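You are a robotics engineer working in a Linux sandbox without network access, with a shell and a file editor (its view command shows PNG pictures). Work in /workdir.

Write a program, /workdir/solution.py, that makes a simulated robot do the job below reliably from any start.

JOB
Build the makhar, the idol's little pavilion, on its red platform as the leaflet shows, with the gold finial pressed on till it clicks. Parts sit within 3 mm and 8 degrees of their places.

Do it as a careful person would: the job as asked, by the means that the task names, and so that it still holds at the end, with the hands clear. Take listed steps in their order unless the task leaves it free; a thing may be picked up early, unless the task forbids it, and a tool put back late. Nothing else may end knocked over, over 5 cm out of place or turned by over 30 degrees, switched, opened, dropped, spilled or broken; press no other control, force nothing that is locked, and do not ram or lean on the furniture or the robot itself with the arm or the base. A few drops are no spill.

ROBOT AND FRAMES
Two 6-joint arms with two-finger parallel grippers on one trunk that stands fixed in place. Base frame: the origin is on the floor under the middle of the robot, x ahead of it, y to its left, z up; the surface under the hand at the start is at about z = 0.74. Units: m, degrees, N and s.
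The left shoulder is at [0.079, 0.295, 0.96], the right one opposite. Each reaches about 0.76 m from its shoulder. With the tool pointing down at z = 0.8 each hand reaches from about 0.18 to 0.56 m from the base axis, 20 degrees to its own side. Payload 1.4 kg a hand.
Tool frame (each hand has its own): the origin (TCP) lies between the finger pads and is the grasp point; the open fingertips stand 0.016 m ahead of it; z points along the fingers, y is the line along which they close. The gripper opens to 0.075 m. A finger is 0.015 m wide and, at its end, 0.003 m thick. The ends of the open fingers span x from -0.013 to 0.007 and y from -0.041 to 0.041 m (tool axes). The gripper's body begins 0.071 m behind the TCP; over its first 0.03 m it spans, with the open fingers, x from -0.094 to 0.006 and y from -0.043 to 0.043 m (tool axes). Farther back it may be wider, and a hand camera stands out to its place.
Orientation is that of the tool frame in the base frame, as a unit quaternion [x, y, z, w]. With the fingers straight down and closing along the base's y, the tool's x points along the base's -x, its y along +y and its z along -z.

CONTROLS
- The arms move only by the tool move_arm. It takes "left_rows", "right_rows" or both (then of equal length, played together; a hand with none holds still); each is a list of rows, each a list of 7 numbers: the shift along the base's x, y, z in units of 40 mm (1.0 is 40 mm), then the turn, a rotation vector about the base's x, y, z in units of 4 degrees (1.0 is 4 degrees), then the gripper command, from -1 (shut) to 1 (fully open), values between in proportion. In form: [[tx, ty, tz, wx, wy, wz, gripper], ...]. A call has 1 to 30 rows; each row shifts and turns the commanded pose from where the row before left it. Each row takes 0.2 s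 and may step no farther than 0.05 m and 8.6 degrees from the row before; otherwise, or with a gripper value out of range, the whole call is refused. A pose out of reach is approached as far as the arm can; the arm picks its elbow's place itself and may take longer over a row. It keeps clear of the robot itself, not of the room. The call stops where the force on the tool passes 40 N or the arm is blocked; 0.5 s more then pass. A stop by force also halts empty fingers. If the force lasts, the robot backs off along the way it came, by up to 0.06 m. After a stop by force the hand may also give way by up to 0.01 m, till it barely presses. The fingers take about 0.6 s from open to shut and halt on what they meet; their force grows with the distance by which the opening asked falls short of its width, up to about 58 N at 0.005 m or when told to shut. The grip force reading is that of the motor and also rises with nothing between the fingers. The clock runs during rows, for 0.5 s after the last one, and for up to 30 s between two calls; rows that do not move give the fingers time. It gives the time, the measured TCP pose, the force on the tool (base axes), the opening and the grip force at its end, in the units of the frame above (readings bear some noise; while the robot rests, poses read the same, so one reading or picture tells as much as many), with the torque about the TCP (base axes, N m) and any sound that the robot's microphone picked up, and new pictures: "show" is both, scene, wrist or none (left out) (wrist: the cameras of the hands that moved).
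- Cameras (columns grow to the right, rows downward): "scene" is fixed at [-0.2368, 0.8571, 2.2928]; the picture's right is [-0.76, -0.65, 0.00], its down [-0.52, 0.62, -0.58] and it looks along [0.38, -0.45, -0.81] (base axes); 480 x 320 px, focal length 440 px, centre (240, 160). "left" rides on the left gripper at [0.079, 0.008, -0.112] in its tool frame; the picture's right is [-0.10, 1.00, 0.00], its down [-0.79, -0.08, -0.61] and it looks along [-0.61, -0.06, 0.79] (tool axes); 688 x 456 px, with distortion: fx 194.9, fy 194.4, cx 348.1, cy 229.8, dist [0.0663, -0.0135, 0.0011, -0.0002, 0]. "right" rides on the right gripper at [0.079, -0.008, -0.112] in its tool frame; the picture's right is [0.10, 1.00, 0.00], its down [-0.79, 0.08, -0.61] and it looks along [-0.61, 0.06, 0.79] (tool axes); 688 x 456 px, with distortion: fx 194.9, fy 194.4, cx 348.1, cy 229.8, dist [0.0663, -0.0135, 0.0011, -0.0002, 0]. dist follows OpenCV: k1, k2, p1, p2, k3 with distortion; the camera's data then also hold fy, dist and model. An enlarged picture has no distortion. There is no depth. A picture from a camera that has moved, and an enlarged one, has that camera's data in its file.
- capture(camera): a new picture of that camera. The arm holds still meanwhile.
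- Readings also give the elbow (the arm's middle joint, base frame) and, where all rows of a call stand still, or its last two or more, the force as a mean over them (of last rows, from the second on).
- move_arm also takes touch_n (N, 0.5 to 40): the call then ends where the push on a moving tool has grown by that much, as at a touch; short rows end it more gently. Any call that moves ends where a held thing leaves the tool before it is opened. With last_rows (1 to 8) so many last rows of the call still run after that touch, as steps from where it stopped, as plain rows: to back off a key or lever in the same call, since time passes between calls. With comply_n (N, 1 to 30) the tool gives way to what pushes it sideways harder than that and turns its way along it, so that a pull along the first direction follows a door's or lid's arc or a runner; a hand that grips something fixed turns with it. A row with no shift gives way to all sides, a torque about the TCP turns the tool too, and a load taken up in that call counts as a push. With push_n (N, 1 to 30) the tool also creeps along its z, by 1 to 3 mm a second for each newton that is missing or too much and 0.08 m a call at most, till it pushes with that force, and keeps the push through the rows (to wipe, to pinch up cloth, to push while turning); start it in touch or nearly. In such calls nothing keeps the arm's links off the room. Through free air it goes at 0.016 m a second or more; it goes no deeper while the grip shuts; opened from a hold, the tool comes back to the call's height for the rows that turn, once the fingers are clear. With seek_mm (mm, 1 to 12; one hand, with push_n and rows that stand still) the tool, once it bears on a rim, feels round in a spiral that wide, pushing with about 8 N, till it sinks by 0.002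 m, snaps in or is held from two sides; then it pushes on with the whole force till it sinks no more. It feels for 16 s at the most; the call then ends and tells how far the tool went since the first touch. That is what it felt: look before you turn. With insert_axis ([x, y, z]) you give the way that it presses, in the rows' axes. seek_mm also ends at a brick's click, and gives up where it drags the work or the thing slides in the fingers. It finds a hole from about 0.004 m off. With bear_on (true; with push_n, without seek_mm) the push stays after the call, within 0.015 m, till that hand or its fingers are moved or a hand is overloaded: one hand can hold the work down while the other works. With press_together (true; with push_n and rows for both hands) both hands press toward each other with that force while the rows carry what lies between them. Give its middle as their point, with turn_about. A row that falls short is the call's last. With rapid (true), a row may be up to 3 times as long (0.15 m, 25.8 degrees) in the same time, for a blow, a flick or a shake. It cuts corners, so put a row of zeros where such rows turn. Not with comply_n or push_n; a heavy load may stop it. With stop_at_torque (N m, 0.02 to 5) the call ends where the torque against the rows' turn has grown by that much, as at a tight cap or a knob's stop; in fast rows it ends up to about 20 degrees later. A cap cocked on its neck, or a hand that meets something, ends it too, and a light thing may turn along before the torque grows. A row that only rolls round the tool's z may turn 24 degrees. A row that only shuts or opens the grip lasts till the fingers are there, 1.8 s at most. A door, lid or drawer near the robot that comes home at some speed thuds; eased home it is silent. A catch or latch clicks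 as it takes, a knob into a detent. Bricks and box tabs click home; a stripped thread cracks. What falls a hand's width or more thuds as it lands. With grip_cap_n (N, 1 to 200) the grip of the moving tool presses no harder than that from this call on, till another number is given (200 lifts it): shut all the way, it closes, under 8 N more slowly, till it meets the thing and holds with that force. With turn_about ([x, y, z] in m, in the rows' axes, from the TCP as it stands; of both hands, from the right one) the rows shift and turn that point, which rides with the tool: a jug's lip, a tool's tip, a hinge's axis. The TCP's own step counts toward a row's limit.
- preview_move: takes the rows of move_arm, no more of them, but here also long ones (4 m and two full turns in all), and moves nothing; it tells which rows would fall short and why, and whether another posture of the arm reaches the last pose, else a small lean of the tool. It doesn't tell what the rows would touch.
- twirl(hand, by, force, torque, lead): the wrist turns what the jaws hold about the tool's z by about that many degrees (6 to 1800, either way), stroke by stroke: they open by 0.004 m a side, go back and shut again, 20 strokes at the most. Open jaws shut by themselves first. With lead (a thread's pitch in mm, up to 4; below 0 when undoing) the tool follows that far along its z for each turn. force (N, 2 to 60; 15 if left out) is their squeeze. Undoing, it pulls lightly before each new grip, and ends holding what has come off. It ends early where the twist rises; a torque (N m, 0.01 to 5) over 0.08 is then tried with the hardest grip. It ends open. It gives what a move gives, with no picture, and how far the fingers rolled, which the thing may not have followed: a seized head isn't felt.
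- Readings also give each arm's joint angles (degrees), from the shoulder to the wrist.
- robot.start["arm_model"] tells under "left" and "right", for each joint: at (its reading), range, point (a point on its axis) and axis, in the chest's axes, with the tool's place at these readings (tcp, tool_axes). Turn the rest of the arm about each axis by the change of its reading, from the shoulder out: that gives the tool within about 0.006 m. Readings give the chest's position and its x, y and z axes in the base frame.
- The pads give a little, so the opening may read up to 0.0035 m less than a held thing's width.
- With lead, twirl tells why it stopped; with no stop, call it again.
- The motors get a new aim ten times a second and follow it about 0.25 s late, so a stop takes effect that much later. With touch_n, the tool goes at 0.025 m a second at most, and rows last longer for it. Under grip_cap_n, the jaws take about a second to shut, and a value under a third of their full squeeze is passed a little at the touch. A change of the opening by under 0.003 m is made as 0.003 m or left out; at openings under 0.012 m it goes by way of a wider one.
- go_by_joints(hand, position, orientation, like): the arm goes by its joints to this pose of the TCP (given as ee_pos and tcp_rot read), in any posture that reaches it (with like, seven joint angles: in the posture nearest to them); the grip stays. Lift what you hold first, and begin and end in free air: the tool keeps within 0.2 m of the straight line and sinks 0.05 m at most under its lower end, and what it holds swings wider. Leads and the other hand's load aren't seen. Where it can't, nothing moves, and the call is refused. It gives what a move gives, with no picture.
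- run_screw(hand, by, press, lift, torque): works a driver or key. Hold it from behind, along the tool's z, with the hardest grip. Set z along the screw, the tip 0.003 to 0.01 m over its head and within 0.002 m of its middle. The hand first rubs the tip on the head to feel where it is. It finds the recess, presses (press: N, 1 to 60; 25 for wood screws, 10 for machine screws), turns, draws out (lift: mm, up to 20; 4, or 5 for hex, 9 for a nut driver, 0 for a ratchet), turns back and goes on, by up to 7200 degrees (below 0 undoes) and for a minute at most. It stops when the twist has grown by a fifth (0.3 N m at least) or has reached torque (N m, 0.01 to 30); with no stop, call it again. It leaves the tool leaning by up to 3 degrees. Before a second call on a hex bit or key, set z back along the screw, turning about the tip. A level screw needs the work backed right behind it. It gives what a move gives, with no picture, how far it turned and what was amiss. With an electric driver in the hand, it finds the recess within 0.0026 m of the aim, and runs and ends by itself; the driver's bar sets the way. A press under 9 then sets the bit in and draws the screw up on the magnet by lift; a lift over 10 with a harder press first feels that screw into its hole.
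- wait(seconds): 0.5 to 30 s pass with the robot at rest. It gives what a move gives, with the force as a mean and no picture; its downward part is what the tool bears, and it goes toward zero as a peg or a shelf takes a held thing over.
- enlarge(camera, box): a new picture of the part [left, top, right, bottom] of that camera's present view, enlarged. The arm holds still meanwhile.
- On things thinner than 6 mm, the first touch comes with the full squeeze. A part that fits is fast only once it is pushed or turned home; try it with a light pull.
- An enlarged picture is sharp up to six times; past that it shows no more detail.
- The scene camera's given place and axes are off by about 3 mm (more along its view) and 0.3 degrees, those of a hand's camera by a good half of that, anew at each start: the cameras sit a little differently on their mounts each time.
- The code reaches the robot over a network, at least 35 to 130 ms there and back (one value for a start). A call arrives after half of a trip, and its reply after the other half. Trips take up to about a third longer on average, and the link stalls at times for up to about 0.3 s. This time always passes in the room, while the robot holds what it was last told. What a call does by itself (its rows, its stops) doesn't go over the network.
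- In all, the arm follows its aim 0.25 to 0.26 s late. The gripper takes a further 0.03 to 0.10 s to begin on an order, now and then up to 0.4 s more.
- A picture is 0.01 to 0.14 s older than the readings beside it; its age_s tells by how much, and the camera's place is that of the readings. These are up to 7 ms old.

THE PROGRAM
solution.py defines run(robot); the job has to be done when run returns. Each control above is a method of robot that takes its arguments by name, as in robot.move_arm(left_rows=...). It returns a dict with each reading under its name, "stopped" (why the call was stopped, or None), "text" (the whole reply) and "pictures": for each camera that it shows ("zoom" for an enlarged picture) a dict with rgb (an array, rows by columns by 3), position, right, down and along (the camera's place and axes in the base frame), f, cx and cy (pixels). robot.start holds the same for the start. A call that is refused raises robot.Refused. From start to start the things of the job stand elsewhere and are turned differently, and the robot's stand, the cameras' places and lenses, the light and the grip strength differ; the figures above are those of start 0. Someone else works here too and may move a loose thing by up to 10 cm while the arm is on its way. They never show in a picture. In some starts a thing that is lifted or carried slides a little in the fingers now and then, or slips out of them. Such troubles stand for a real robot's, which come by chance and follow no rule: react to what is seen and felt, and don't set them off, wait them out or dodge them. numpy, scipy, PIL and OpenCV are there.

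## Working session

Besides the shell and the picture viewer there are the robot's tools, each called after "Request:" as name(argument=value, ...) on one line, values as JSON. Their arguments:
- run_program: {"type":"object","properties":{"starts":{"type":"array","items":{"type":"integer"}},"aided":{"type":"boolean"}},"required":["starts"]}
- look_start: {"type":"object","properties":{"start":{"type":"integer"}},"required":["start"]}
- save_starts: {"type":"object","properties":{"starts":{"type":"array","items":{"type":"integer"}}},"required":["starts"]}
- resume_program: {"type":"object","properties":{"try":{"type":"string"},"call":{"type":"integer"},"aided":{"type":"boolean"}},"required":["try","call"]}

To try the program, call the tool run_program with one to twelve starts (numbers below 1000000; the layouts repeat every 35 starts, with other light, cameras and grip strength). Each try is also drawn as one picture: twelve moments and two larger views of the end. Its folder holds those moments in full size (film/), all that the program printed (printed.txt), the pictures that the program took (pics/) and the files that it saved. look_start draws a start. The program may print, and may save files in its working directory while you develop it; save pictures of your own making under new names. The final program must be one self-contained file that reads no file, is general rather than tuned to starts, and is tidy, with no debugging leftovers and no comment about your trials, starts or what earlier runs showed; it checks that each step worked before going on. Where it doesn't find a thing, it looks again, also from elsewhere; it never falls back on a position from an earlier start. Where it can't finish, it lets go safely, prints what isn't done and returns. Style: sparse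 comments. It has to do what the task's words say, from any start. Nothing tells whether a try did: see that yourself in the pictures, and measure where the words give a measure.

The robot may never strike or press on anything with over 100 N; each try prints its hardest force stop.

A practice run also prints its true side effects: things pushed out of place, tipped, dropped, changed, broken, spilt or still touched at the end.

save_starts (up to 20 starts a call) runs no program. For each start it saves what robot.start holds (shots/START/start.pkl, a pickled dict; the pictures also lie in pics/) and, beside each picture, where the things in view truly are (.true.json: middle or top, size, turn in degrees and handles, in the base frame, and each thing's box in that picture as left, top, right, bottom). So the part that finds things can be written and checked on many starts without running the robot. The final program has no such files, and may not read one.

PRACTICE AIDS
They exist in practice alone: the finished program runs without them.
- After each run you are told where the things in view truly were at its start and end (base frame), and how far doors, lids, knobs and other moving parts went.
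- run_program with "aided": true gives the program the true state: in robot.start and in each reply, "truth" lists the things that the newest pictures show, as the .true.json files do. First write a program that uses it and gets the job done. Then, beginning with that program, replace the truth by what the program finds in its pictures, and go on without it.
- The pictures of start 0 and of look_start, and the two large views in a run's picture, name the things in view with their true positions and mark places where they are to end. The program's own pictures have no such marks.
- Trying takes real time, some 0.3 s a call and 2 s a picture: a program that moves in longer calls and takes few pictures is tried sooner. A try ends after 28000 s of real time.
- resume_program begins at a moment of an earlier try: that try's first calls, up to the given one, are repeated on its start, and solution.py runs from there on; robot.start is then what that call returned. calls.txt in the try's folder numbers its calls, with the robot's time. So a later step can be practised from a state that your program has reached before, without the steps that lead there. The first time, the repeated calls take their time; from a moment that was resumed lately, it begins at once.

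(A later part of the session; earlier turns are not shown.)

Request:
run_program(starts=[13,18,23,24,26,27,28,29,34,7])

```text
start 13: the program ran to its end; ended at 1118 s after 1090 calls; force stops 0; side effects: none; picture: runs/023_start13/film.png
truly, at the start (base frame, m): red platform middle [0.527, 0.056, 0.759], turned -88.0 degrees; yellow seat middle [0.353, 0.24, 0.761], turned -90.0 degrees; green back panel middle [0.483, -0.335, 0.812], turned 0.0 degrees; green railing middle [0.438, -0.125, 0.779], turned -90.0 degrees; green railing middle [0.438, -0.225, 0.779], turned -90.0 degrees; cream pillar middle [0.61, -0.345, 0.859], turned -90.0 degrees; cream pillar middle [0.61, -0.265, 0.859], turned -90.0 degrees; cream pillar middle [0.61, -0.185, 0.859], turned -90.0 degrees; cream pillar middle [0.61, -0.105, 0.859], turned -90.0 degrees; red beam middle [0.334, -0.175, 0.766], turned -90.0 degrees; orange arch middle [0.493, -0.18, 0.783], turned -90.0 degrees; red beam middle [0.388, -0.175, 0.766], turned -90.0 degrees; orange arch middle [0.549, -0.18, 0.783], turned -90.0 degrees; red roof middle [0.543, 0.315, 0.794], turned -90.0 degrees; yellow corner dome middle [0.354, 0.487, 0.768], turned 0.0 degrees; yellow corner dome middle [0.51, 0.558, 0.756], turned -109.0 degrees
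truly, at the end (base frame, m): red platform middle [0.526, 0.056, 0.759], turned -88.0 degrees; yellow seat middle [0.531, 0.056, 0.777], turned -178.0 degrees; green back panel middle [0.582, 0.058, 0.816], turned 92.0 degrees; green railing middle [0.523, 0.134, 0.783], turned -178.0 degrees; green railing middle [0.529, -0.022, 0.783], turned -177.0 degrees; cream pillar middle [0.469, 0.133, 0.857], turned -43.0 degrees; cream pillar middle [0.474, -0.023, 0.857], turned -58.0 degrees; cream pillar middle [0.584, -0.019, 0.857], turned -75.0 degrees; cream pillar middle [0.579, 0.136, 0.857], turned -43.0 degrees; red beam middle [0.524, 0.134, 0.924], turned 2.0 degrees; orange arch middle [0.582, 0.059, 0.915], turned -88.0 degrees; red beam middle [0.53, -0.021, 0.924], turned -178.0 degrees; orange arch middle [0.472, 0.055, 0.915], turned -88.0 degrees; red roof middle [0.526, 0.056, 0.984], turned -88.0 degrees; yellow corner dome middle [0.469, 0.133, 0.964], turned 127.0 degrees; yellow corner dome middle [0.579, 0.136, 0.964], turned -178.0 degrees

start 18: the program ran to its end; ended at 2160 s after 3391 calls; force stops 0; side effects: none; picture: runs/023_start18/film.png
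truly, at the start (base frame, m): red platform middle [0.445, -0.107, 0.759], turned -91.0 degrees; yellow seat middle [0.303, 0.09, 0.761], turned -90.0 degrees; green back panel middle [0.433, -0.485, 0.812], turned 0.0 degrees; green railing middle [0.388, -0.275, 0.779], turned -90.0 degrees; green railing middle [0.388, -0.375, 0.779], turned -90.0 degrees; cream pillar middle [0.56, -0.495, 0.859], turned -90.0 degrees; cream pillar middle [0.56, -0.415, 0.859], turned -90.0 degrees; cream pillar middle [0.56, -0.335, 0.859], turned -90.0 degrees; cream pillar middle [0.56, -0.255, 0.859], turned -90.0 degrees; red beam middle [0.284, -0.325, 0.766], turned -90.0 degrees; orange arch middle [0.443, -0.33, 0.783], turned -90.0 degrees; red beam middle [0.338, -0.325, 0.766], turned -90.0 degrees; orange arch middle [0.499, -0.33, 0.783], turned -90.0 degrees; red roof middle [0.493, 0.165, 0.794], turned -90.0 degrees; yellow corner dome middle [0.273, 0.374, 0.756], turned 147.0 degrees; yellow corner dome middle [0.351, 0.331, 0.768], turned -75.0 degrees
truly, at the end (base frame, m): red platform middle [0.445, -0.107, 0.759], turned -91.0 degrees; yellow seat middle [0.45, -0.106, 0.777], turned -91.0 degrees; green back panel middle [0.501, -0.107, 0.816], turned 89.0 degrees; green railing middle [0.445, -0.184, 0.783], turned 179.0 degrees; green railing middle [0.446, -0.029, 0.783], turned -1.0 degrees; cream pillar middle [0.501, -0.029, 0.857], turned -88.0 degrees; cream pillar middle [0.717, -0.425, 0.752], turned -105.0 degrees; cream pillar middle [0.5, -0.185, 0.857], turned -46.0 degrees; cream pillar middle [0.391, -0.028, 0.857], turned -107.0 degrees; red beam middle [0.284, -0.325, 0.766], turned -90.0 degrees; orange arch middle [0.443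, -0.33, 0.783], turned -90.0 degrees; red beam middle [0.338, -0.325, 0.766], turned -90.0 degrees; orange arch middle [0.499, -0.33, 0.783], turned -90.0 degrees; red roof middle [0.493, 0.165, 0.794], turned -90.0 degrees; yellow corner dome middle [0.273, 0.374, 0.756], turned 147.0 degrees; yellow corner dome middle [0.351, 0.331, 0.768], turned -75.0 degrees
Not finished: the pillar couldn't be put in place. Not in place: ['pillar', 'beam', 'beam', 'arch', 'arch', 'roof', 'corner dome', 'corner dome', 'corner dome', 'corner dome', 'orange dome', 'green dome', 'finial']

start 23: the program ran to its end; ended at 2212 s after 2826 calls; force stops 0; side effects: none; picture: runs/023_start23/film.png
truly, at the start (base frame, m): red platform middle [0.514, 0.002, 0.759], turned -85.0 degrees; yellow seat middle [0.291, 0.199, 0.757], turned 29.0 degrees; green back panel middle [0.483, -0.385, 0.812], turned 0.0 degrees; green railing middle [0.438, -0.175, 0.779], turned -90.0 degrees; green railing middle [0.438, -0.275, 0.779], turned -90.0 degrees; cream pillar middle [0.61, -0.395, 0.859], turned -90.0 degrees; cream pillar middle [0.61, -0.315, 0.859], turned -90.0 degrees; cream pillar middle [0.61, -0.235, 0.859], turned -90.0 degrees; cream pillar middle [0.61, -0.155, 0.859], turned -90.0 degrees; red beam middle [0.334, -0.225, 0.766], turned -90.0 degrees; orange arch middle [0.493, -0.23, 0.783], turned -90.0 degrees; red beam middle [0.388, -0.225, 0.766], turned -90.0 degrees; orange arch middle [0.549, -0.23, 0.783], turned -90.0 degrees; red roof middle [0.543, 0.265, 0.794], turned -90.0 degrees; yellow corner dome middle [0.287, 0.409, 0.756], turned 100.0 degrees; yellow corner dome middle [0.406, 0.361, 0.768], turned -154.0 degrees
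truly, at the end (base frame, m): red platform middle [0.528, -0.022, 0.759], turned -98.0 degrees; yellow seat middle [0.533, -0.023, 0.777], turned -8.0 degrees; green back panel middle [0.588, -0.032, 0.822], turned 82.0 degrees; green railing middle [0.538, 0.055, 0.783], turned -8.0 degrees; green railing middle [0.517, -0.1, 0.783], turned -8.0 degrees; cream pillar middle [0.362, -0.176, 0.769], turned -51.0 degrees; cream pillar middle [0.557, -0.218, 0.786], turned -26.0 degrees; cream pillar middle [0.439, -0.189, 0.778], turned -12.0 degrees; cream pillar middle [0.423, -0.177, 0.863], turned -23.0 degrees; red beam middle [0.373, -0.24, 0.827], turned -2.0 degrees; orange arch middle [0.467, -0.261, 0.836], turned -18.0 degrees; red beam middle [0.477, -0.271, 0.784], turned 163.0 degrees; orange arch middle [0.345, -0.25, 0.772], turned -5.0 degrees; red roof middle [0.481, 0.001, 0.85], turned -61.0 degrees; yellow corner dome middle [0.287, 0.409, 0.756], turned 100.0 degrees; yellow corner dome middle [0.406, 0.361, 0.768], turned -154.0 degrees
Not finished: the roof couldn't be put in place. Not in place: ['roof', 'corner dome', 'corner dome', 'corner dome', 'corner dome', 'orange dome', 'green dome', 'finial']

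start 24: the program ran to its end; ended at 525 s after 563 calls; force stops 0; side effects: none; picture: runs/023_start24/film.png
truly, at the start (base frame, m): red platform middle [0.481, 0.126, 0.759], turned -92.0 degrees; yellow seat middle [0.353, 0.29, 0.761], turned -90.0 degrees; green back panel middle [0.483, -0.285, 0.812], turned 0.0 degrees; green railing middle [0.438, -0.075, 0.779], turned -90.0 degrees; green railing middle [0.438, -0.175, 0.779], turned -90.0 degrees; cream pillar middle [0.61, -0.295, 0.859], turned -90.0 degrees; cream pillar middle [0.61, -0.215, 0.859], turned -90.0 degrees; cream pillar middle [0.61, -0.135, 0.859], turned -90.0 degrees; cream pillar middle [0.61, -0.055, 0.859], turned -90.0 degrees; red beam middle [0.334, -0.125, 0.766], turned -90.0 degrees; orange arch middle [0.493, -0.13, 0.783], turned -90.0 degrees; red beam middle [0.388, -0.125, 0.766], turned -90.0 degrees; orange arch middle [0.549, -0.13, 0.783], turned -90.0 degrees; red roof middle [0.543, 0.365, 0.794], turned -90.0 degrees; yellow corner dome middle [0.414, 0.455, 0.768], turned 120.0 degrees; yellow corner dome middle [0.349, 0.573, 0.756], turned -168.0 degrees
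truly, at the end (base frame, m): red platform middle [0.48, 0.125, 0.759], turned -91.0 degrees; yellow seat middle [0.485, 0.125, 0.777], turned -1.0 degrees; green back panel middle [0.606, 0.117, 0.759], turned 92.0 degrees; green railing middle [0.482, 0.203, 0.783], turned -1.0 degrees; green railing middle [0.478, 0.047, 0.783], turned -1.0 degrees; cream pillar middle [0.534, 0.046, 0.857], turned -47.0 degrees; cream pillar middle [0.423, 0.049, 0.857], turned -61.0 degrees; cream pillar middle [0.427, 0.205, 0.857], turned -46.0 degrees; cream pillar middle [0.537, 0.201, 0.857], turned -76.0 degrees; red beam middle [0.334, -0.125, 0.766], turned -90.0 degrees; orange arch middle [0.493, -0.13, 0.783], turned -90.0 degrees; red beam middle [0.388, -0.125, 0.766], turned -90.0 degrees; orange arch middle [0.549, -0.13, 0.783], turned -90.0 degrees; red roof middle [0.543, 0.365, 0.794], turned -90.0 degrees; yellow corner dome middle [0.414, 0.455, 0.768], turned 120.0 degrees; yellow corner dome middle [0.349, 0.573, 0.756], turned -168.0 degrees
Not finished: the back panel couldn't be put in place. Not in place: ['back panel', 'beam', 'beam', 'arch', 'arch', 'roof', 'corner dome', 'corner dome', 'corner dome', 'corner dome', 'orange dome', 'green dome', 'finial']

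start 26: the program ran to its end; ended at 1113 s after 1201 calls; force stops 0; side effects: none; picture: runs/023_start26/film.png
truly, at the start (base frame, m): red platform middle [0.508, 0.008, 0.759], turned -85.0 degrees; yellow seat middle [0.331, 0.201, 0.761], turned 10.0 degrees; green back panel middle [0.483, -0.385, 0.812], turned 0.0 degrees; green railing middle [0.438, -0.175, 0.779], turned -90.0 degrees; green railing middle [0.438, -0.275, 0.779], turned -90.0 degrees; cream pillar middle [0.61, -0.395, 0.859], turned -90.0 degrees; cream pillar middle [0.61, -0.315, 0.859], turned -90.0 degrees; cream pillar middle [0.61, -0.235, 0.859], turned -90.0 degrees; cream pillar middle [0.61, -0.155, 0.859], turned -90.0 degrees; red beam middle [0.334, -0.225, 0.766], turned -90.0 degrees; orange arch middle [0.493, -0.23, 0.783], turned -90.0 degrees; red beam middle [0.388, -0.225, 0.766], turned -90.0 degrees; orange arch middle [0.549, -0.23, 0.783], turned -90.0 degrees; red roof middle [0.543, 0.265, 0.794], turned -90.0 degrees; yellow corner dome middle [0.489, 0.499, 0.756], turned -18.0 degrees; yellow corner dome middle [0.378, 0.483, 0.756], turned 3.0 degrees
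truly, at the end (base frame, m): red platform middle [0.506, 0.007, 0.759], turned -84.0 degrees; yellow seat middle [0.511, 0.007, 0.777], turned -84.0 degrees; green back panel middle [0.561, 0.012, 0.816], turned 96.0 degrees; green railing middle [0.498, 0.084, 0.783], turned 6.0 degrees; green railing middle [0.515, -0.071, 0.783], turned 6.0 degrees; cream pillar middle [0.443, 0.079, 0.857], turned -27.0 degrees; cream pillar middle [0.569, -0.065, 0.857], turned -70.0 degrees; cream pillar middle [0.459, -0.077, 0.857], turned -99.0 degrees; cream pillar middle [0.553, 0.09, 0.857], turned -86.0 degrees; red beam middle [0.499, 0.084, 0.924], turned 6.0 degrees; orange arch middle [0.561, 0.012, 0.915], turned -84.0 degrees; red beam middle [0.514, -0.071, 0.924], turned -174.0 degrees; orange arch middle [0.452, 0.001, 0.915], turned -84.0 degrees; red roof middle [0.505, 0.007, 0.984], turned -84.0 degrees; yellow corner dome middle [0.459, -0.076, 0.964], turned -92.0 degrees; yellow corner dome middle [0.443, 0.078, 0.964], turned 131.0 degrees

start 27: the program ran to its end; ended at 997 s after 1045 calls; force stops 0; side effects: none; picture: runs/023_start27/film.png
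truly, at the start (base frame, m): red platform middle [0.497, 0.108, 0.759], turned -86.0 degrees; yellow seat middle [0.353, 0.29, 0.761], turned -90.0 degrees; green back panel middle [0.483, -0.285, 0.812], turned 0.0 degrees; green railing middle [0.438, -0.075, 0.779], turned -90.0 degrees; green railing middle [0.438, -0.175, 0.779], turned -90.0 degrees; cream pillar middle [0.61, -0.295, 0.859], turned -90.0 degrees; cream pillar middle [0.61, -0.215, 0.859], turned -90.0 degrees; cream pillar middle [0.61, -0.135, 0.859], turned -90.0 degrees; cream pillar middle [0.61, -0.055, 0.859], turned -90.0 degrees; red beam middle [0.334, -0.125, 0.766], turned -90.0 degrees; orange arch middle [0.493, -0.13, 0.783], turned -90.0 degrees; red beam middle [0.388, -0.125, 0.766], turned -90.0 degrees; orange arch middle [0.549, -0.13, 0.783], turned -90.0 degrees; red roof middle [0.543, 0.365, 0.794], turned -90.0 degrees; yellow corner dome middle [0.511, 0.608, 0.756], turned -179.0 degrees; yellow corner dome middle [0.418, 0.454, 0.768], turned 24.0 degrees
truly, at the end (base frame, m): red platform middle [0.496, 0.107, 0.759], turned -86.0 degrees; yellow seat middle [0.502, 0.108, 0.777], turned -176.0 degrees; green back panel middle [0.556, 0.11, 0.816], turned 94.0 degrees; green railing middle [0.491, 0.185, 0.783], turned 4.0 degrees; green railing middle [0.502, 0.029, 0.783], turned 4.0 degrees; cream pillar middle [0.556, 0.033, 0.857], turned -55.0 degrees; cream pillar middle [0.446, 0.026, 0.857], turned -59.0 degrees; cream pillar middle [0.436, 0.182, 0.857], turned -56.0 degrees; cream pillar middle [0.546, 0.188, 0.857], turned -71.0 degrees; red beam middle [0.492, 0.184, 0.924], turned 3.0 degrees; orange arch middle [0.552, 0.11, 0.915],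 turned -87.0 degrees; red beam middle [0.501, 0.029, 0.924], turned 4.0 degrees; orange arch middle [0.442, 0.104, 0.915], turned -86.0 degrees; red roof middle [0.496, 0.107, 0.984], turned -86.0 degrees; yellow corner dome middle [0.556, 0.033, 0.964], turned 143.0 degrees; yellow corner dome middle [0.446, 0.026, 0.964], turned -25.0 degrees

start 28: the program ran to its end; ended at 935 s after 973 calls; force stops 0; side effects: none; picture: runs/023_start28/film.png
truly, at the start (base frame, m): red platform middle [0.473, -0.042, 0.759], turned -91.0 degrees; yellow seat middle [0.353, 0.14, 0.761], turned -90.0 degrees; green back panel middle [0.483, -0.435, 0.812], turned 0.0 degrees; green railing middle [0.438, -0.225, 0.779], turned -90.0 degrees; green railing middle [0.438, -0.325, 0.779], turned -90.0 degrees; cream pillar middle [0.61, -0.445, 0.859], turned -90.0 degrees; cream pillar middle [0.61, -0.365, 0.859], turned -90.0 degrees; cream pillar middle [0.61, -0.285, 0.859], turned -90.0 degrees; cream pillar middle [0.61, -0.205, 0.859], turned -90.0 degrees; red beam middle [0.334, -0.275, 0.766], turned -90.0 degrees; orange arch middle [0.493, -0.28, 0.783], turned -90.0 degrees; red beam middle [0.388, -0.275, 0.766], turned -90.0 degrees; orange arch middle [0.549, -0.28, 0.783], turned -90.0 degrees; red roof middle [0.543, 0.215, 0.794], turned -90.0 degrees; yellow corner dome middle [0.391, 0.393, 0.768], turned -55.0 degrees; yellow corner dome middle [0.427, 0.326, 0.768], turned 20.0 degrees
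truly, at the end (base frame, m): red platform middle [0.472, -0.042, 0.759], turned -91.0 degrees; yellow seat middle [0.478, -0.042, 0.777], turned 179.0 degrees; green back panel middle [0.527, -0.044, 0.816], turned 89.0 degrees; green railing middle [0.474, 0.036, 0.783], turned 178.0 degrees; green railing middle [0.471, -0.12, 0.783], turned -2.0 degrees; cream pillar middle [0.529, 0.035, 0.857], turned -53.0 degrees; cream pillar middle [0.415, -0.119, 0.857], turned -16.0 degrees; cream pillar middle [0.525, -0.121, 0.857], turned -62.0 degrees; cream pillar middle [0.419, 0.037, 0.857], turned -47.0 degrees; red beam middle [0.474, 0.036, 0.924], turned -2.0 degrees; orange arch middle [0.527, -0.044, 0.915], turned -92.0 degrees; red beam middle [0.47, -0.12, 0.924], turned 178.0 degrees; orange arch middle [0.418, -0.041, 0.915], turned -91.0 degrees; red roof middle [0.472, -0.041, 0.984], turned -91.0 degrees; yellow corner dome middle [0.525, -0.121, 0.964], turned -30.0 degrees; yellow corner dome middle [0.416, -0.118, 0.964], turned -91.0 degrees

start 29: the program ran to its end; ended at 1072 s after 1030 calls; force stops 0; side effects: none; picture: runs/023_start29/film.png
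truly, at the start (base frame, m): red platform middle [0.452, -0.092, 0.759], turned -84.0 degrees; yellow seat middle [0.303, 0.09, 0.761], turned -90.0 degrees; green back panel middle [0.433, -0.485, 0.812], turned 0.0 degrees; green railing middle [0.388, -0.275, 0.779], turned -90.0 degrees; green railing middle [0.388, -0.375, 0.779], turned -90.0 degrees; cream pillar middle [0.56, -0.495, 0.859], turned -90.0 degrees; cream pillar middle [0.56, -0.415, 0.859], turned -90.0 degrees; cream pillar middle [0.56, -0.335, 0.859], turned -90.0 degrees; cream pillar middle [0.56, -0.255, 0.859], turned -90.0 degrees; red beam middle [0.284, -0.325, 0.766], turned -90.0 degrees; orange arch middle [0.443, -0.33, 0.783], turned -90.0 degrees; red beam middle [0.338, -0.325, 0.766], turned -90.0 degrees; orange arch middle [0.499, -0.33, 0.783], turned -90.0 degrees; red roof middle [0.493, 0.165, 0.794], turned -90.0 degrees; yellow corner dome middle [0.271, 0.337, 0.768], turned -138.0 degrees; yellow corner dome middle [0.454, 0.344, 0.768], turned -65.0 degrees
truly, at the end (base frame, m): red platform middle [0.452, -0.091, 0.759], turned -84.0 degrees; yellow seat middle [0.457, -0.091, 0.777], turned 6.0 degrees; green back panel middle [0.511, -0.086, 0.816], turned 96.0 degrees; green railing middle [0.461, -0.169, 0.783], turned -174.0 degrees; green railing middle [0.444, -0.014, 0.783], turned 6.0 degrees; cream pillar middle [0.515, -0.163, 0.857], turned -36.0 degrees; cream pillar middle [0.499, -0.008, 0.857], turned -54.0 degrees; cream pillar middle [0.389, -0.019, 0.857], turned -9.0 degrees; cream pillar middle [0.406, -0.175, 0.857], turned -54.0 degrees; red beam middle [0.461, -0.169, 0.924], turned -174.0 degrees; orange arch middle [0.398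, -0.097, 0.915], turned -84.0 degrees; red beam middle [0.444, -0.014, 0.924], turned 6.0 degrees; orange arch middle [0.507, -0.086, 0.915], turned -84.0 degrees; red roof middle [0.452, -0.091, 0.984], turned -84.0 degrees; yellow corner dome middle [0.516, -0.163, 0.964], turned 174.0 degrees; yellow corner dome middle [0.406, -0.175, 0.964], turned -80.0 degrees

start 34: the program ran to its end; ended at 1085 s after 1075 calls; force stops 0; side effects: none; picture: runs/023_start34/film.png
truly, at the start (base frame, m): red platform middle [0.533, -0.094, 0.759], turned -95.0 degrees; yellow seat middle [0.353, 0.09, 0.761], turned -90.0 degrees; green back panel middle [0.483, -0.485, 0.812], turned 0.0 degrees; green railing middle [0.438, -0.275, 0.779], turned -90.0 degrees; green railing middle [0.438, -0.375, 0.779], turned -90.0 degrees; cream pillar middle [0.61, -0.495, 0.859], turned -90.0 degrees; cream pillar middle [0.61, -0.415, 0.859], turned -90.0 degrees; cream pillar middle [0.61, -0.335, 0.859], turned -90.0 degrees; cream pillar middle [0.61, -0.255, 0.859], turned -90.0 degrees; red beam middle [0.334, -0.325, 0.766], turned -90.0 degrees; orange arch middle [0.493, -0.33, 0.783], turned -90.0 degrees; red beam middle [0.388, -0.325, 0.766], turned -90.0 degrees; orange arch middle [0.549, -0.33, 0.783], turned -90.0 degrees; red roof middle [0.543, 0.165, 0.794], turned -90.0 degrees; yellow corner dome middle [0.49, 0.363, 0.756], turned -2.0 degrees; yellow corner dome middle [0.534, 0.359, 0.756], turned 103.0 degrees
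truly, at the end (base frame, m): red platform middle [0.532, -0.094, 0.759], turned -95.0 degrees; yellow seat middle [0.538, -0.094, 0.777], turned 175.0 degrees; green back panel middle [0.587, -0.098, 0.816], turned 85.0 degrees; green railing middle [0.526, -0.171, 0.783], turned 175.0 degrees; green railing middle [0.539, -0.015, 0.783], turned -5.0 degrees; cream pillar middle [0.484, -0.011, 0.857], turned -35.0 degrees; cream pillar middle [0.594, -0.02, 0.857], turned -64.0 degrees; cream pillar middle [0.581, -0.176, 0.857], turned -79.0 degrees; cream pillar middle [0.471, -0.167, 0.857], turned -110.0 degrees; red beam middle [0.539, -0.016, 0.924], turned -5.0 degrees; orange arch middle [0.588, -0.098, 0.915], turned -95.0 degrees; red beam middle [0.527, -0.171, 0.924], turned -5.0 degrees; orange arch middle [0.478, -0.089, 0.915], turned -95.0 degrees; red roof middle [0.532, -0.093, 0.984], turned -95.0 degrees; yellow corner dome middle [0.484, -0.011, 0.964], turned -112.0 degrees; yellow corner dome middle [0.472, -0.166, 0.964], turned 129.0 degrees

start 7: the program ran to its end; ended at 1065 s after 1062 calls; force stops 0; side effects: none; picture: runs/023_start7/film.png
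truly, at the start (base frame, m): red platform middle [0.472, -0.083, 0.759], turned -86.0 degrees; yellow seat middle [0.278, 0.089, 0.761], turned -107.0 degrees; green back panel middle [0.433, -0.485, 0.812], turned 0.0 degrees; green railing middle [0.388, -0.275, 0.779], turned -90.0 degrees; green railing middle [0.388, -0.375, 0.779], turned -90.0 degrees; cream pillar middle [0.56, -0.495, 0.859], turned -90.0 degrees; cream pillar middle [0.56, -0.415, 0.859], turned -90.0 degrees; cream pillar middle [0.56, -0.335, 0.859], turned -90.0 degrees; cream pillar middle [0.56, -0.255, 0.859], turned -90.0 degrees; red beam middle [0.284, -0.325, 0.766], turned -90.0 degrees; orange arch middle [0.443, -0.33, 0.783], turned -90.0 degrees; red beam middle [0.338, -0.325, 0.766], turned -90.0 degrees; orange arch middle [0.499, -0.33, 0.783], turned -90.0 degrees; red roof middle [0.493, 0.165, 0.794], turned -90.0 degrees; yellow corner dome middle [0.354, 0.401, 0.756], turned 110.0 degrees; yellow corner dome middle [0.309, 0.333, 0.768], turned 17.0 degrees
truly, at the end (base frame, m): red platform middle [0.472, -0.084, 0.759], turned -85.0 degrees; yellow seat middle [0.477, -0.083, 0.777], turned -175.0 degrees; green back panel middle [0.527, -0.08, 0.816], turned 95.0 degrees; green railing middle [0.479, -0.162, 0.783], turned -175.0 degrees; green railing middle [0.466, -0.006, 0.783], turned 5.0 degrees; cream pillar middle [0.521, -0.002, 0.857], turned -56.0 degrees; cream pillar middle [0.533, -0.157, 0.857], turned -55.0 degrees; cream pillar middle [0.411, -0.011, 0.857], turned -85.0 degrees; cream pillar middle [0.424, -0.166, 0.857], turned -55.0 degrees; red beam middle [0.479, -0.161, 0.924], turned -175.0 degrees; orange arch middle [0.417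, -0.089, 0.915], turned -85.0 degrees; red beam middle [0.465, -0.006, 0.924], turned 5.0 degrees; orange arch middle [0.527, -0.079, 0.915], turned -85.0 degrees; red roof middle [0.472, -0.084, 0.984], turned -85.0 degrees; yellow corner dome middle [0.41, -0.011, 0.964], turned 121.0 degrees; yellow corner dome middle [0.533, -0.157, 0.964], turned -37.0 degrees
```

```bash
cd /workdir && wc -l src/*.py
```

```text
   210 src/arms.py
   328 src/eyes.py
   475 src/job.py
   104 src/kin.py
   218 src/plans.py
   300 src/reach.py
   292 src/shapes.py
   250 src/sight.py
   294 src/world.py
  2471 total
```

```bash
cd /workdir && cat tools/ev.sh && tools/ev.sh 023 200 14
```

```text
#!/bin/bash
# notable events of a run
for d in /workdir/runs/$1_*; do echo "== ${d##*_}: $(grep -E "DROPTEST|GAVE|TROUBLE|CLICK|CRASH|END|TEXT|PREVIEW|BLOCKED|FORGET|FINAL \[\(|MISS" $d/out.txt | grep -v "heard: snap" | sed -E 's/ share.*MISS.*/ MISS/; s/ +/ /g; s/np.float64//g; s/array//g; s/ real.*cpu/ cpu/; s/ sim.*//; s/LOOK (l|r)[a-z]+/\1/' | cut -c1-${2:-110} | uniq -f1 | head -${3:-16} | tr '\n' '|')"; done
== start13: 126 r seat MISS|128 TROUBLE the seat has turned in the fingers|162 DROPTEST railing|165 TROUBLE the railing slipped out|502 DROPTEST beam|505 TROUBLE the beam slipped out|561 r pillar MISS|762 DROPTEST corner dome|765 TROUBLE the corner dome slipped out|928 TEXT stopped in row 5 (left hand): the held thing left the tool; the commanded pose is now the measured one []|928 TROUBLE stopped in row 5 (left hand): the held thing left the tool; the commanded pose is now the measured one|1062 CLICK True|1090 END placed 20 cpu 52|
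== start18: 266 DROPTEST pillar|269 TROUBLE the pillar slipped out|272 r pillar MISS|279 l pillar MISS|315 r pillar MISS|382 l pillar MISS|414 r pillar MISS|488 FORGET pillar|616 BLOCKED 15.5 of 16.8|636 BLOCKED 12.3 of 16.8|743 TROUBLE no pillar can be brought to its place|2048 r pillar MISS|2052 l pillar MISS|2052 FORGET pillar|
== start23: 114 DROPTEST seat|117 TROUBLE the seat slipped out|256 DROPTEST back panel|263 TEXT None ['left hand out of reach, approached as far as the arm can: row 3 (row 3: joint 4, 6 at its end (1 is at the shoulder); short by 0.007 m and 2.0 degrees)']|265 TEXT None ['left hand out of reach, approached as far as the arm can: row 4 (row 4: joint 6 at its end (1 is at the shoulder); short by 0.008 m and 1.0 degrees)']|265 TROUBLE the left arm fell short|277 l back panel MISS|547 r pillar MISS|686 DROPTEST roof|707 l roof MISS|708 r pillar MISS|710 r roof MISS|722 BLOCKED 25.5 of 21.0|724 l pillar MISS|
== start24: 474 l platform MISS|487 l back panel MISS|489 r back panel MISS|496 l back panel MISS|496 TROUBLE the back panel doesn't sit right|500 r back panel MISS|508 l back panel MISS|515 r back panel MISS|522 l back panel MISS|532 r back panel MISS|538 l back panel MISS|546 r back panel MISS|553 l back panel MISS|559 TROUBLE no back panel can be brought to its place|
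== start26: 563 BLOCKED 14.1 of 16.8|582 BLOCKED 13.6 of 16.8|803 r pillar MISS|1091 l green dome MISS|1175 CLICK True|1201 END placed 20 cpu 57|
== start27: 500 TROUBLE the back panel is out of reach|615 r arch MISS|1021 CLICK True|1045 END placed 20 cpu 52|
== start28: 952 CLICK True|973 END placed 20 cpu 46|
== start29: 285 BLOCKED 9.7 of 12.0|471 r pillar MISS|477 TROUBLE the back panel is out of reach|1008 CLICK True|1030 END placed 20 cpu 54|
== start34: 1051 CLICK True|1075 END placed 20 cpu 59|
== start7: 406 TROUBLE the grip on the pillar failed|453 r pillar MISS|1037 CLICK True|1062 END placed 20 cpu 52|
```

```bash
cd /workdir && wc -c src/*.py && sed -n 1,260p src/job.py
```

```text
 11429 src/arms.py
 20194 src/eyes.py
 23489 src/job.py
  3607 src/kin.py
 13837 src/plans.py
 15424 src/reach.py
 14610 src/shapes.py
 13488 src/sight.py
 13982 src/world.py
130060 total
from plans import *


def drawn_back(T, distance=FAR):
    return shifted(T, -distance * T[:3, 2])


def aligned(shape, T, like):
    """The pose T, turned by the symmetry that brings it nearest to `like`."""
    if shape.round:
        x = like[:3, 0] @ T[:3, :3]
        return T @ pose(yaw=np.arctan2(x[1], x[0]))
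    turned = T @ symmetries(shape)
    return turned[(turned[:, :3, :3] * like[:3, :3]).sum((1, 2)).argmax()]


def offset(shape, T, wanted):
    """How far a pose is from the wanted one, in mm and degrees."""
    d = difference(wanted, wanted[:3, 3], aligned(shape, T, wanted))
    return np.array([norm(d[:3]) / MM, deg(norm(d[3:]))])


class Builder:
    def __init__(self, robot):
        self.world = World()
        self.arms = Arms(robot, self.world)
        self.eyes, self.planner = Eyes(self.arms), Planner(self.world)
        self.hands = list(self.world.hands.values())
        self.goals = [Goal(name, at, *rest) for name, places, *rest in STEPS for at in places]

    @property
    def platform(self):
        for body in self.world.named("platform"):
            return body
        raise Trouble("the platform wasn't found")

    @property
    def clicked(self):
        """Whether the catch was heard to take, and not to let go since."""
        return any(sound in self.arms.heard.split("pop")[-1] for sound in ("snap", "click"))

    def goals_for(self, name):
        return [goal for goal in self.goals if goal.name == name]

    def guides(self, goal):
        """The bodies that a part goes on to, and where it meets them in the platform's frame."""
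        if goal.local[2, 3] < 0.1:
            return [(self.platform, np.zeros(3))]
        if goal.local[2, 3] > 0.22:
            return [(g.part, g.local[:3, 3]) for g in self.goals_for("roof")]
        return [(g.part, g.local[:3, 3]) for g in self.goals_for("pillar")
                if (abs(apply(inv(goal.local), g.local[:3, 3])) < SHAPES[goal.name].hi)[:2].all()]

    def seat(self, goal):
        """Where a part belongs, given how its pins really stand."""
        T, height = self.platform.T, goal.local[2, 3] + goal.depth
        lean = [apply(body.T, (height - foot[2]) * UP) - apply(T, [*foot[:2], height]) for body, foot in self.guides(goal)]
        return shifted(T @ goal.local, np.mean(lean, 0) * [1, 1, 0])

    def sits(self, part, goal):
        return not part.misses and (offset(part.shape, part.T, self.seat(goal)) < (3 + goal.proud / MM, 7)).all()

    def pick(self, part, move):
        hand, arms, world = self.world.hands[move.hand], self.arms, self.world
        grasp, giver = inv(move.T) @ move.tool, part.parent if part.parent in self.hands else None

        def target():
            return aligned(part.shape, part.T, move.T) @ grasp

        note("PICK", part.name, hand.name, move.site.kind, move.tool[:3, 3], "lean %.0f" % deg(np.arccos(-move.tool[2, 2])), "grasp", grasp[:3, 3] / MM, grasp[:3, 2])  # dev
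        hand.jaw = arms.roomy(hand, target(), part, move.opening)
        arms.go(hand, drawn_back(target(), max(FAR, arms.stand_off(hand, target(), part))), target())
        try:
            for k, distance in enumerate((0.018, 0, 0)):
                if k == 2 and arms.miss(hand, target()).max() < 0.004:
                    break
                if self.eyes.look(hand, part) is False and not giver:
                    raise Trouble(f"the {part.name} isn't where it was")
                if part.parent is None:
                    world.rest(part)
                if not giver and (offset(part.shape, part.T, move.T) > (9, 15)).any():
                    raise Trouble(f"the {part.name} has moved")
                arms.step(hand, drawn_back(target(), distance))
            if arms.miss(hand, target()).max() < 0.008:
                arms.settle(hand, target(), (1.3, 1.5), tries=3)
                arms.settle(hand, target(), (3, 3), tries=1)
            if arms.miss(hand, target()).max() > 0.004:
                raise Trouble(f"the fingers don't get round the {part.name}")
            arms.grip(hand, 0)
            note("WIDTH %.1f for %.1f" % (hand.width / MM, move.width / MM))  # dev
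            if not -0.005 < hand.width - move.width < 0.003 or hand.width < 0.003:
                raise Trouble(f"the grip on the {part.name} failed")
        except Trouble:
            world.shake(part, 2)
            hand.drag = np.zeros(6)
            self.back_off(hand, part, move.opening)
            raise
        T = aligned(part.shape, part.T, move.T)
        world.clamp(part, hand, apply(T, move.contact), T[:3, :3] @ move.axis)
        if giver:
            giver.load = None
            self.back_off(giver, part, giver.width + 0.014)
        elif move.site.rise:
            arms.slide(hand, shifted(hand.T, move.site.rise * UP))
        world.shake(part, 0.7)
        self.eyes.look(hand, part)
        note("HELD", offset(part.shape, part.local, inv(grasp)), "width %.1f" % (hand.width / MM))  # dev
        if gaps(carry(tool_balls(hand.width), hand.T), [(part.shape, part.T)], floor=0).min() > 0.003:
            self.let_go(hand)
            raise Trouble(f"the {part.name} stayed behind")

    def back_off(self, hand, part, opening):
        self.arms.grip(hand, self.arms.roomy(hand, hand.T, part, opening))
        self.arms.slide(hand, drawn_back(hand.T, self.arms.stand_off(hand, hand.T, part)))

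    def let_go(self, hand, parent=None):
        self.arms.relax(hand)
        part, hand.load = hand.load, None
        self.world.attach(part, parent)
        self.world.loosen(part, loose(1.5, 3))
        self.back_off(hand, part, hand.width + 0.014)

    def lower(self, hand, tool_at, height, forces=(2.5,)):
        """Goes down from a height till the part bears. Returns how far that was above the pose `tool_at(0)`."""
        def above():
            return hand.T[2, 3] - tool_at(0)[2, 3]

        while height > 0:
            height = min(above(), height - 0.016 if height > 0.021 else 0.004 if height > 0.009 else -0.001)
            self.arms.step(hand, tool_at(height), touching=True)
            for force in forces:
                if above() > max(height + 0.004 * (height > 0), 0.0006 * force - MM):
                    self.arms.bear(hand, tool_at(above() - MM), force, 0.5)
            if above() > height + 0.005:
                break
        return above()

    def put_down(self, hand, move):
        part = hand.load

        def tool_at(height):
            return shifted(aligned(part.shape, move.T, move.tool @ part.local), height * UP) @ inv(part.local)

        note("DOWN", part.name, hand.name, move.T[:3, 3], move.T[:3, 2])  # dev
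        self.arms.go(hand, tool_at(move.site.rise), move.tool, drawn_back(move.tool))
        self.world.shake(part, 0.5)
        for body in (self.platform, part):
            self.eyes.look(hand, body)
        self.lower(hand, tool_at, move.site.rise)
        self.let_go(hand)
        self.eyes.look(hand, part)
        self.world.rest(part)

    def post_observer(self, hand, bodies, tools, unlike=()):
        """Brings the other hand's camera to where it can watch this hand work at some poses."""
        observer, now = self.world.other(hand), hand.T
        hand.T = tools[0]
        swept = self.arms.balls(hand, np.array([*tools, now])) + [0, 0, 0, 0.009]
        T = self.eyes.viewpoint(observer, bodies, 30, [hand.camera[:3, 3], *unlike], keep_off=swept)[1]
        hand.T = now
        note("OBSERVER", None if T is None else T[:3, 3])  # dev
        self.eyes.visit(observer, T)

    def watch(self, hand, bodies):
        for watcher in (hand, self.world.other(hand)):
            for body in bodies:
                self.eyes.look(watcher, body)
        if self.platform.doubtful:
            raise Trouble("the platform isn't where it was")

    def insert(self, hand, goal, move):
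        part, arms, world = hand.load, self.arms, self.world
        guides, tried = [body for body, _ in self.guides(goal)], []

        def tool_at(height):
            T = aligned(part.shape, self.seat(goal), move.tool @ part.local)
            return shifted(T, height * self.platform.T[:3, 2]) @ inv(part.local)

        note("INSERT", part.name, hand.name, goal.local[:3, 3], "lean %.0f" % deg(np.arccos(-move.tool[2, 2])), deg(joints(hand.root, move.tool)))  # dev
        tools = [tool_at(goal.depth + 0.005), tool_at(goal.depth + 0.04), tool_at(0), drawn_back(tool_at(0))]
        self.post_observer(hand, [part] + guides, tools)
        if self.eyes.look(world.other(hand), self.platform) is False:
            raise Trouble("the platform isn't where it was")
        arms.go(hand, tool_at(goal.depth + 0.018))
        for attempt in range(6):
            if attempt % 2 == 0:
                self.post_observer(hand, [part] + guides, tools, tried)
                tried.append(world.other(hand).camera[:3, 3])
            world.shake(part, 0.5)
            self.watch(hand, guides + [part])
            stretched = hand.joints_for(tool_at(goal.depth + 0.004))[2] < rad(20)
            if stretched or norm(rotvec(tool_at(0)[:3, :3].T @ move.tool[:3, :3])) > rad(8):
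                raise Trouble(f"the {part.name} has turned in the fingers")
            try:
                if self.enter(hand, goal, guides, tool_at):
                    break
            except Trouble:
                arms.slide(hand, tool_at(goal.depth + 0.01), touching=True)
                raise
            arms.slide(hand, tool_at(goal.depth + 0.004), touching=True)
        else:
            raise Trouble(f"the {part.name} won't go in")
        note("SEATED", difference(hand.T, part.T[:3, 3], tool_at(0)) * np.repeat([-1000, -57.3], 3))  # dev
        self.let_go(hand, self.platform)
        self.verify(hand, part, goal)

    def enter(self, hand, goal, guides, tool_at):
        """Lines the held part up over its place and lets it down. Returns whether it went all the way."""
        part, arms = hand.load, self.arms
        ends = [way * 0.85 * part.shape.hi[0] * (not part.shape.round and part.name != "seat") * X for way in (-1, 1)]

        def above():
            return part.T[2, 3] - self.seat(goal)[2, 3]

        far = arms.miss(hand, tool_at(goal.depth + 0.004)).max() > 0.008
        arms.settle(hand, tool_at(goal.depth + 0.004), (goal.slack, 1.8), apply(part.local, ends))
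        if far:
            self.watch(hand, guides[:2] + [part])
            arms.settle(hand, tool_at(goal.depth + 0.004), (goal.slack, 1.8), apply(part.local, ends))
        note("HOVER", difference(hand.T, part.T[:3, 3], tool_at(goal.depth)) * np.repeat([-1000, -57.3], 3), "sd", np.sqrt(np.diag(self.world.spread(part, guides[0], part.T[:3, 3])))[:3] / MM)  # dev
        arms.heard = ""
        arms.step(hand, tool_at(goal.depth - 0.006), touching=True)
        for force in (1.5, 2, 2.5, 4) if len(guides) == 1 else (2, 2.5):
            if above() > goal.depth - 0.0045:
                back = np.clip((self.seat(goal) - part.T)[:3, 3] * [0.5, 0.5, 0], -MM, MM)
                arms.step(hand, shifted(tool_at(above() - MM), back), touching=True)
            if above() > goal.depth - 0.0045:
                arms.bear(hand, tool_at(above() - MM), force, 0.6)
        note("ENTRY", difference(hand.T, part.T[:3, 3], tool_at(goal.depth)) * np.repeat([-1000, -57.3], 3))  # dev
        if above() < goal.depth - 0.0045:
            self.lower(hand, tool_at, above(), (2.5, 5))
        if above() >= 0.003 + goal.proud: note("BLOCKED %.1f of %.1f" % (above() / MM, goal.depth / MM))  # dev
        return above() < 0.003 + goal.proud

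    def verify(self, hand, part, goal):
        """Checks that a part that was let go sits in its place, if need be from more sides."""
        goal.part, part.placed = None, False
        self.watch(hand, [self.platform, part])
        for _ in range(2):
            if not self.sits(part, goal):
                self.world.shake(part, 1.5)
                watcher = self.eyes.approach(part, 25)
                for body in dict.fromkeys([self.platform, *dict(self.guides(goal)), part]):
                    self.eyes.look(watcher, body)
        note("PLACED", part.name, offset(part.shape, part.local, goal.local), difference(goal.local, goal.local[:3, 3], aligned(part.shape, part.local, goal.local)) * np.repeat([1000, 57.3], 3), part.misses)  # dev
        if not self.sits(part, goal) and not (goal.proud and self.clicked):
            raise Trouble(f"the {part.name} doesn't sit right")
        goal.part, part.placed = part, True

    def take_hold(self, goal, pressing=False):
        move = self.planner.regrip(goal.part, pressing)
        if move is None:
            raise Trouble(f"the {goal.name} is out of reach")
        self.world.hands[move.hand].shunned.append(move.tool)
        self.pick(goal.part, move)
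        return self.world.hands[move.hand]

    def tool_for(self, goal):
        return aligned(goal.part.shape, self.seat(goal), goal.part.T) @ inv(goal.part.local)
```

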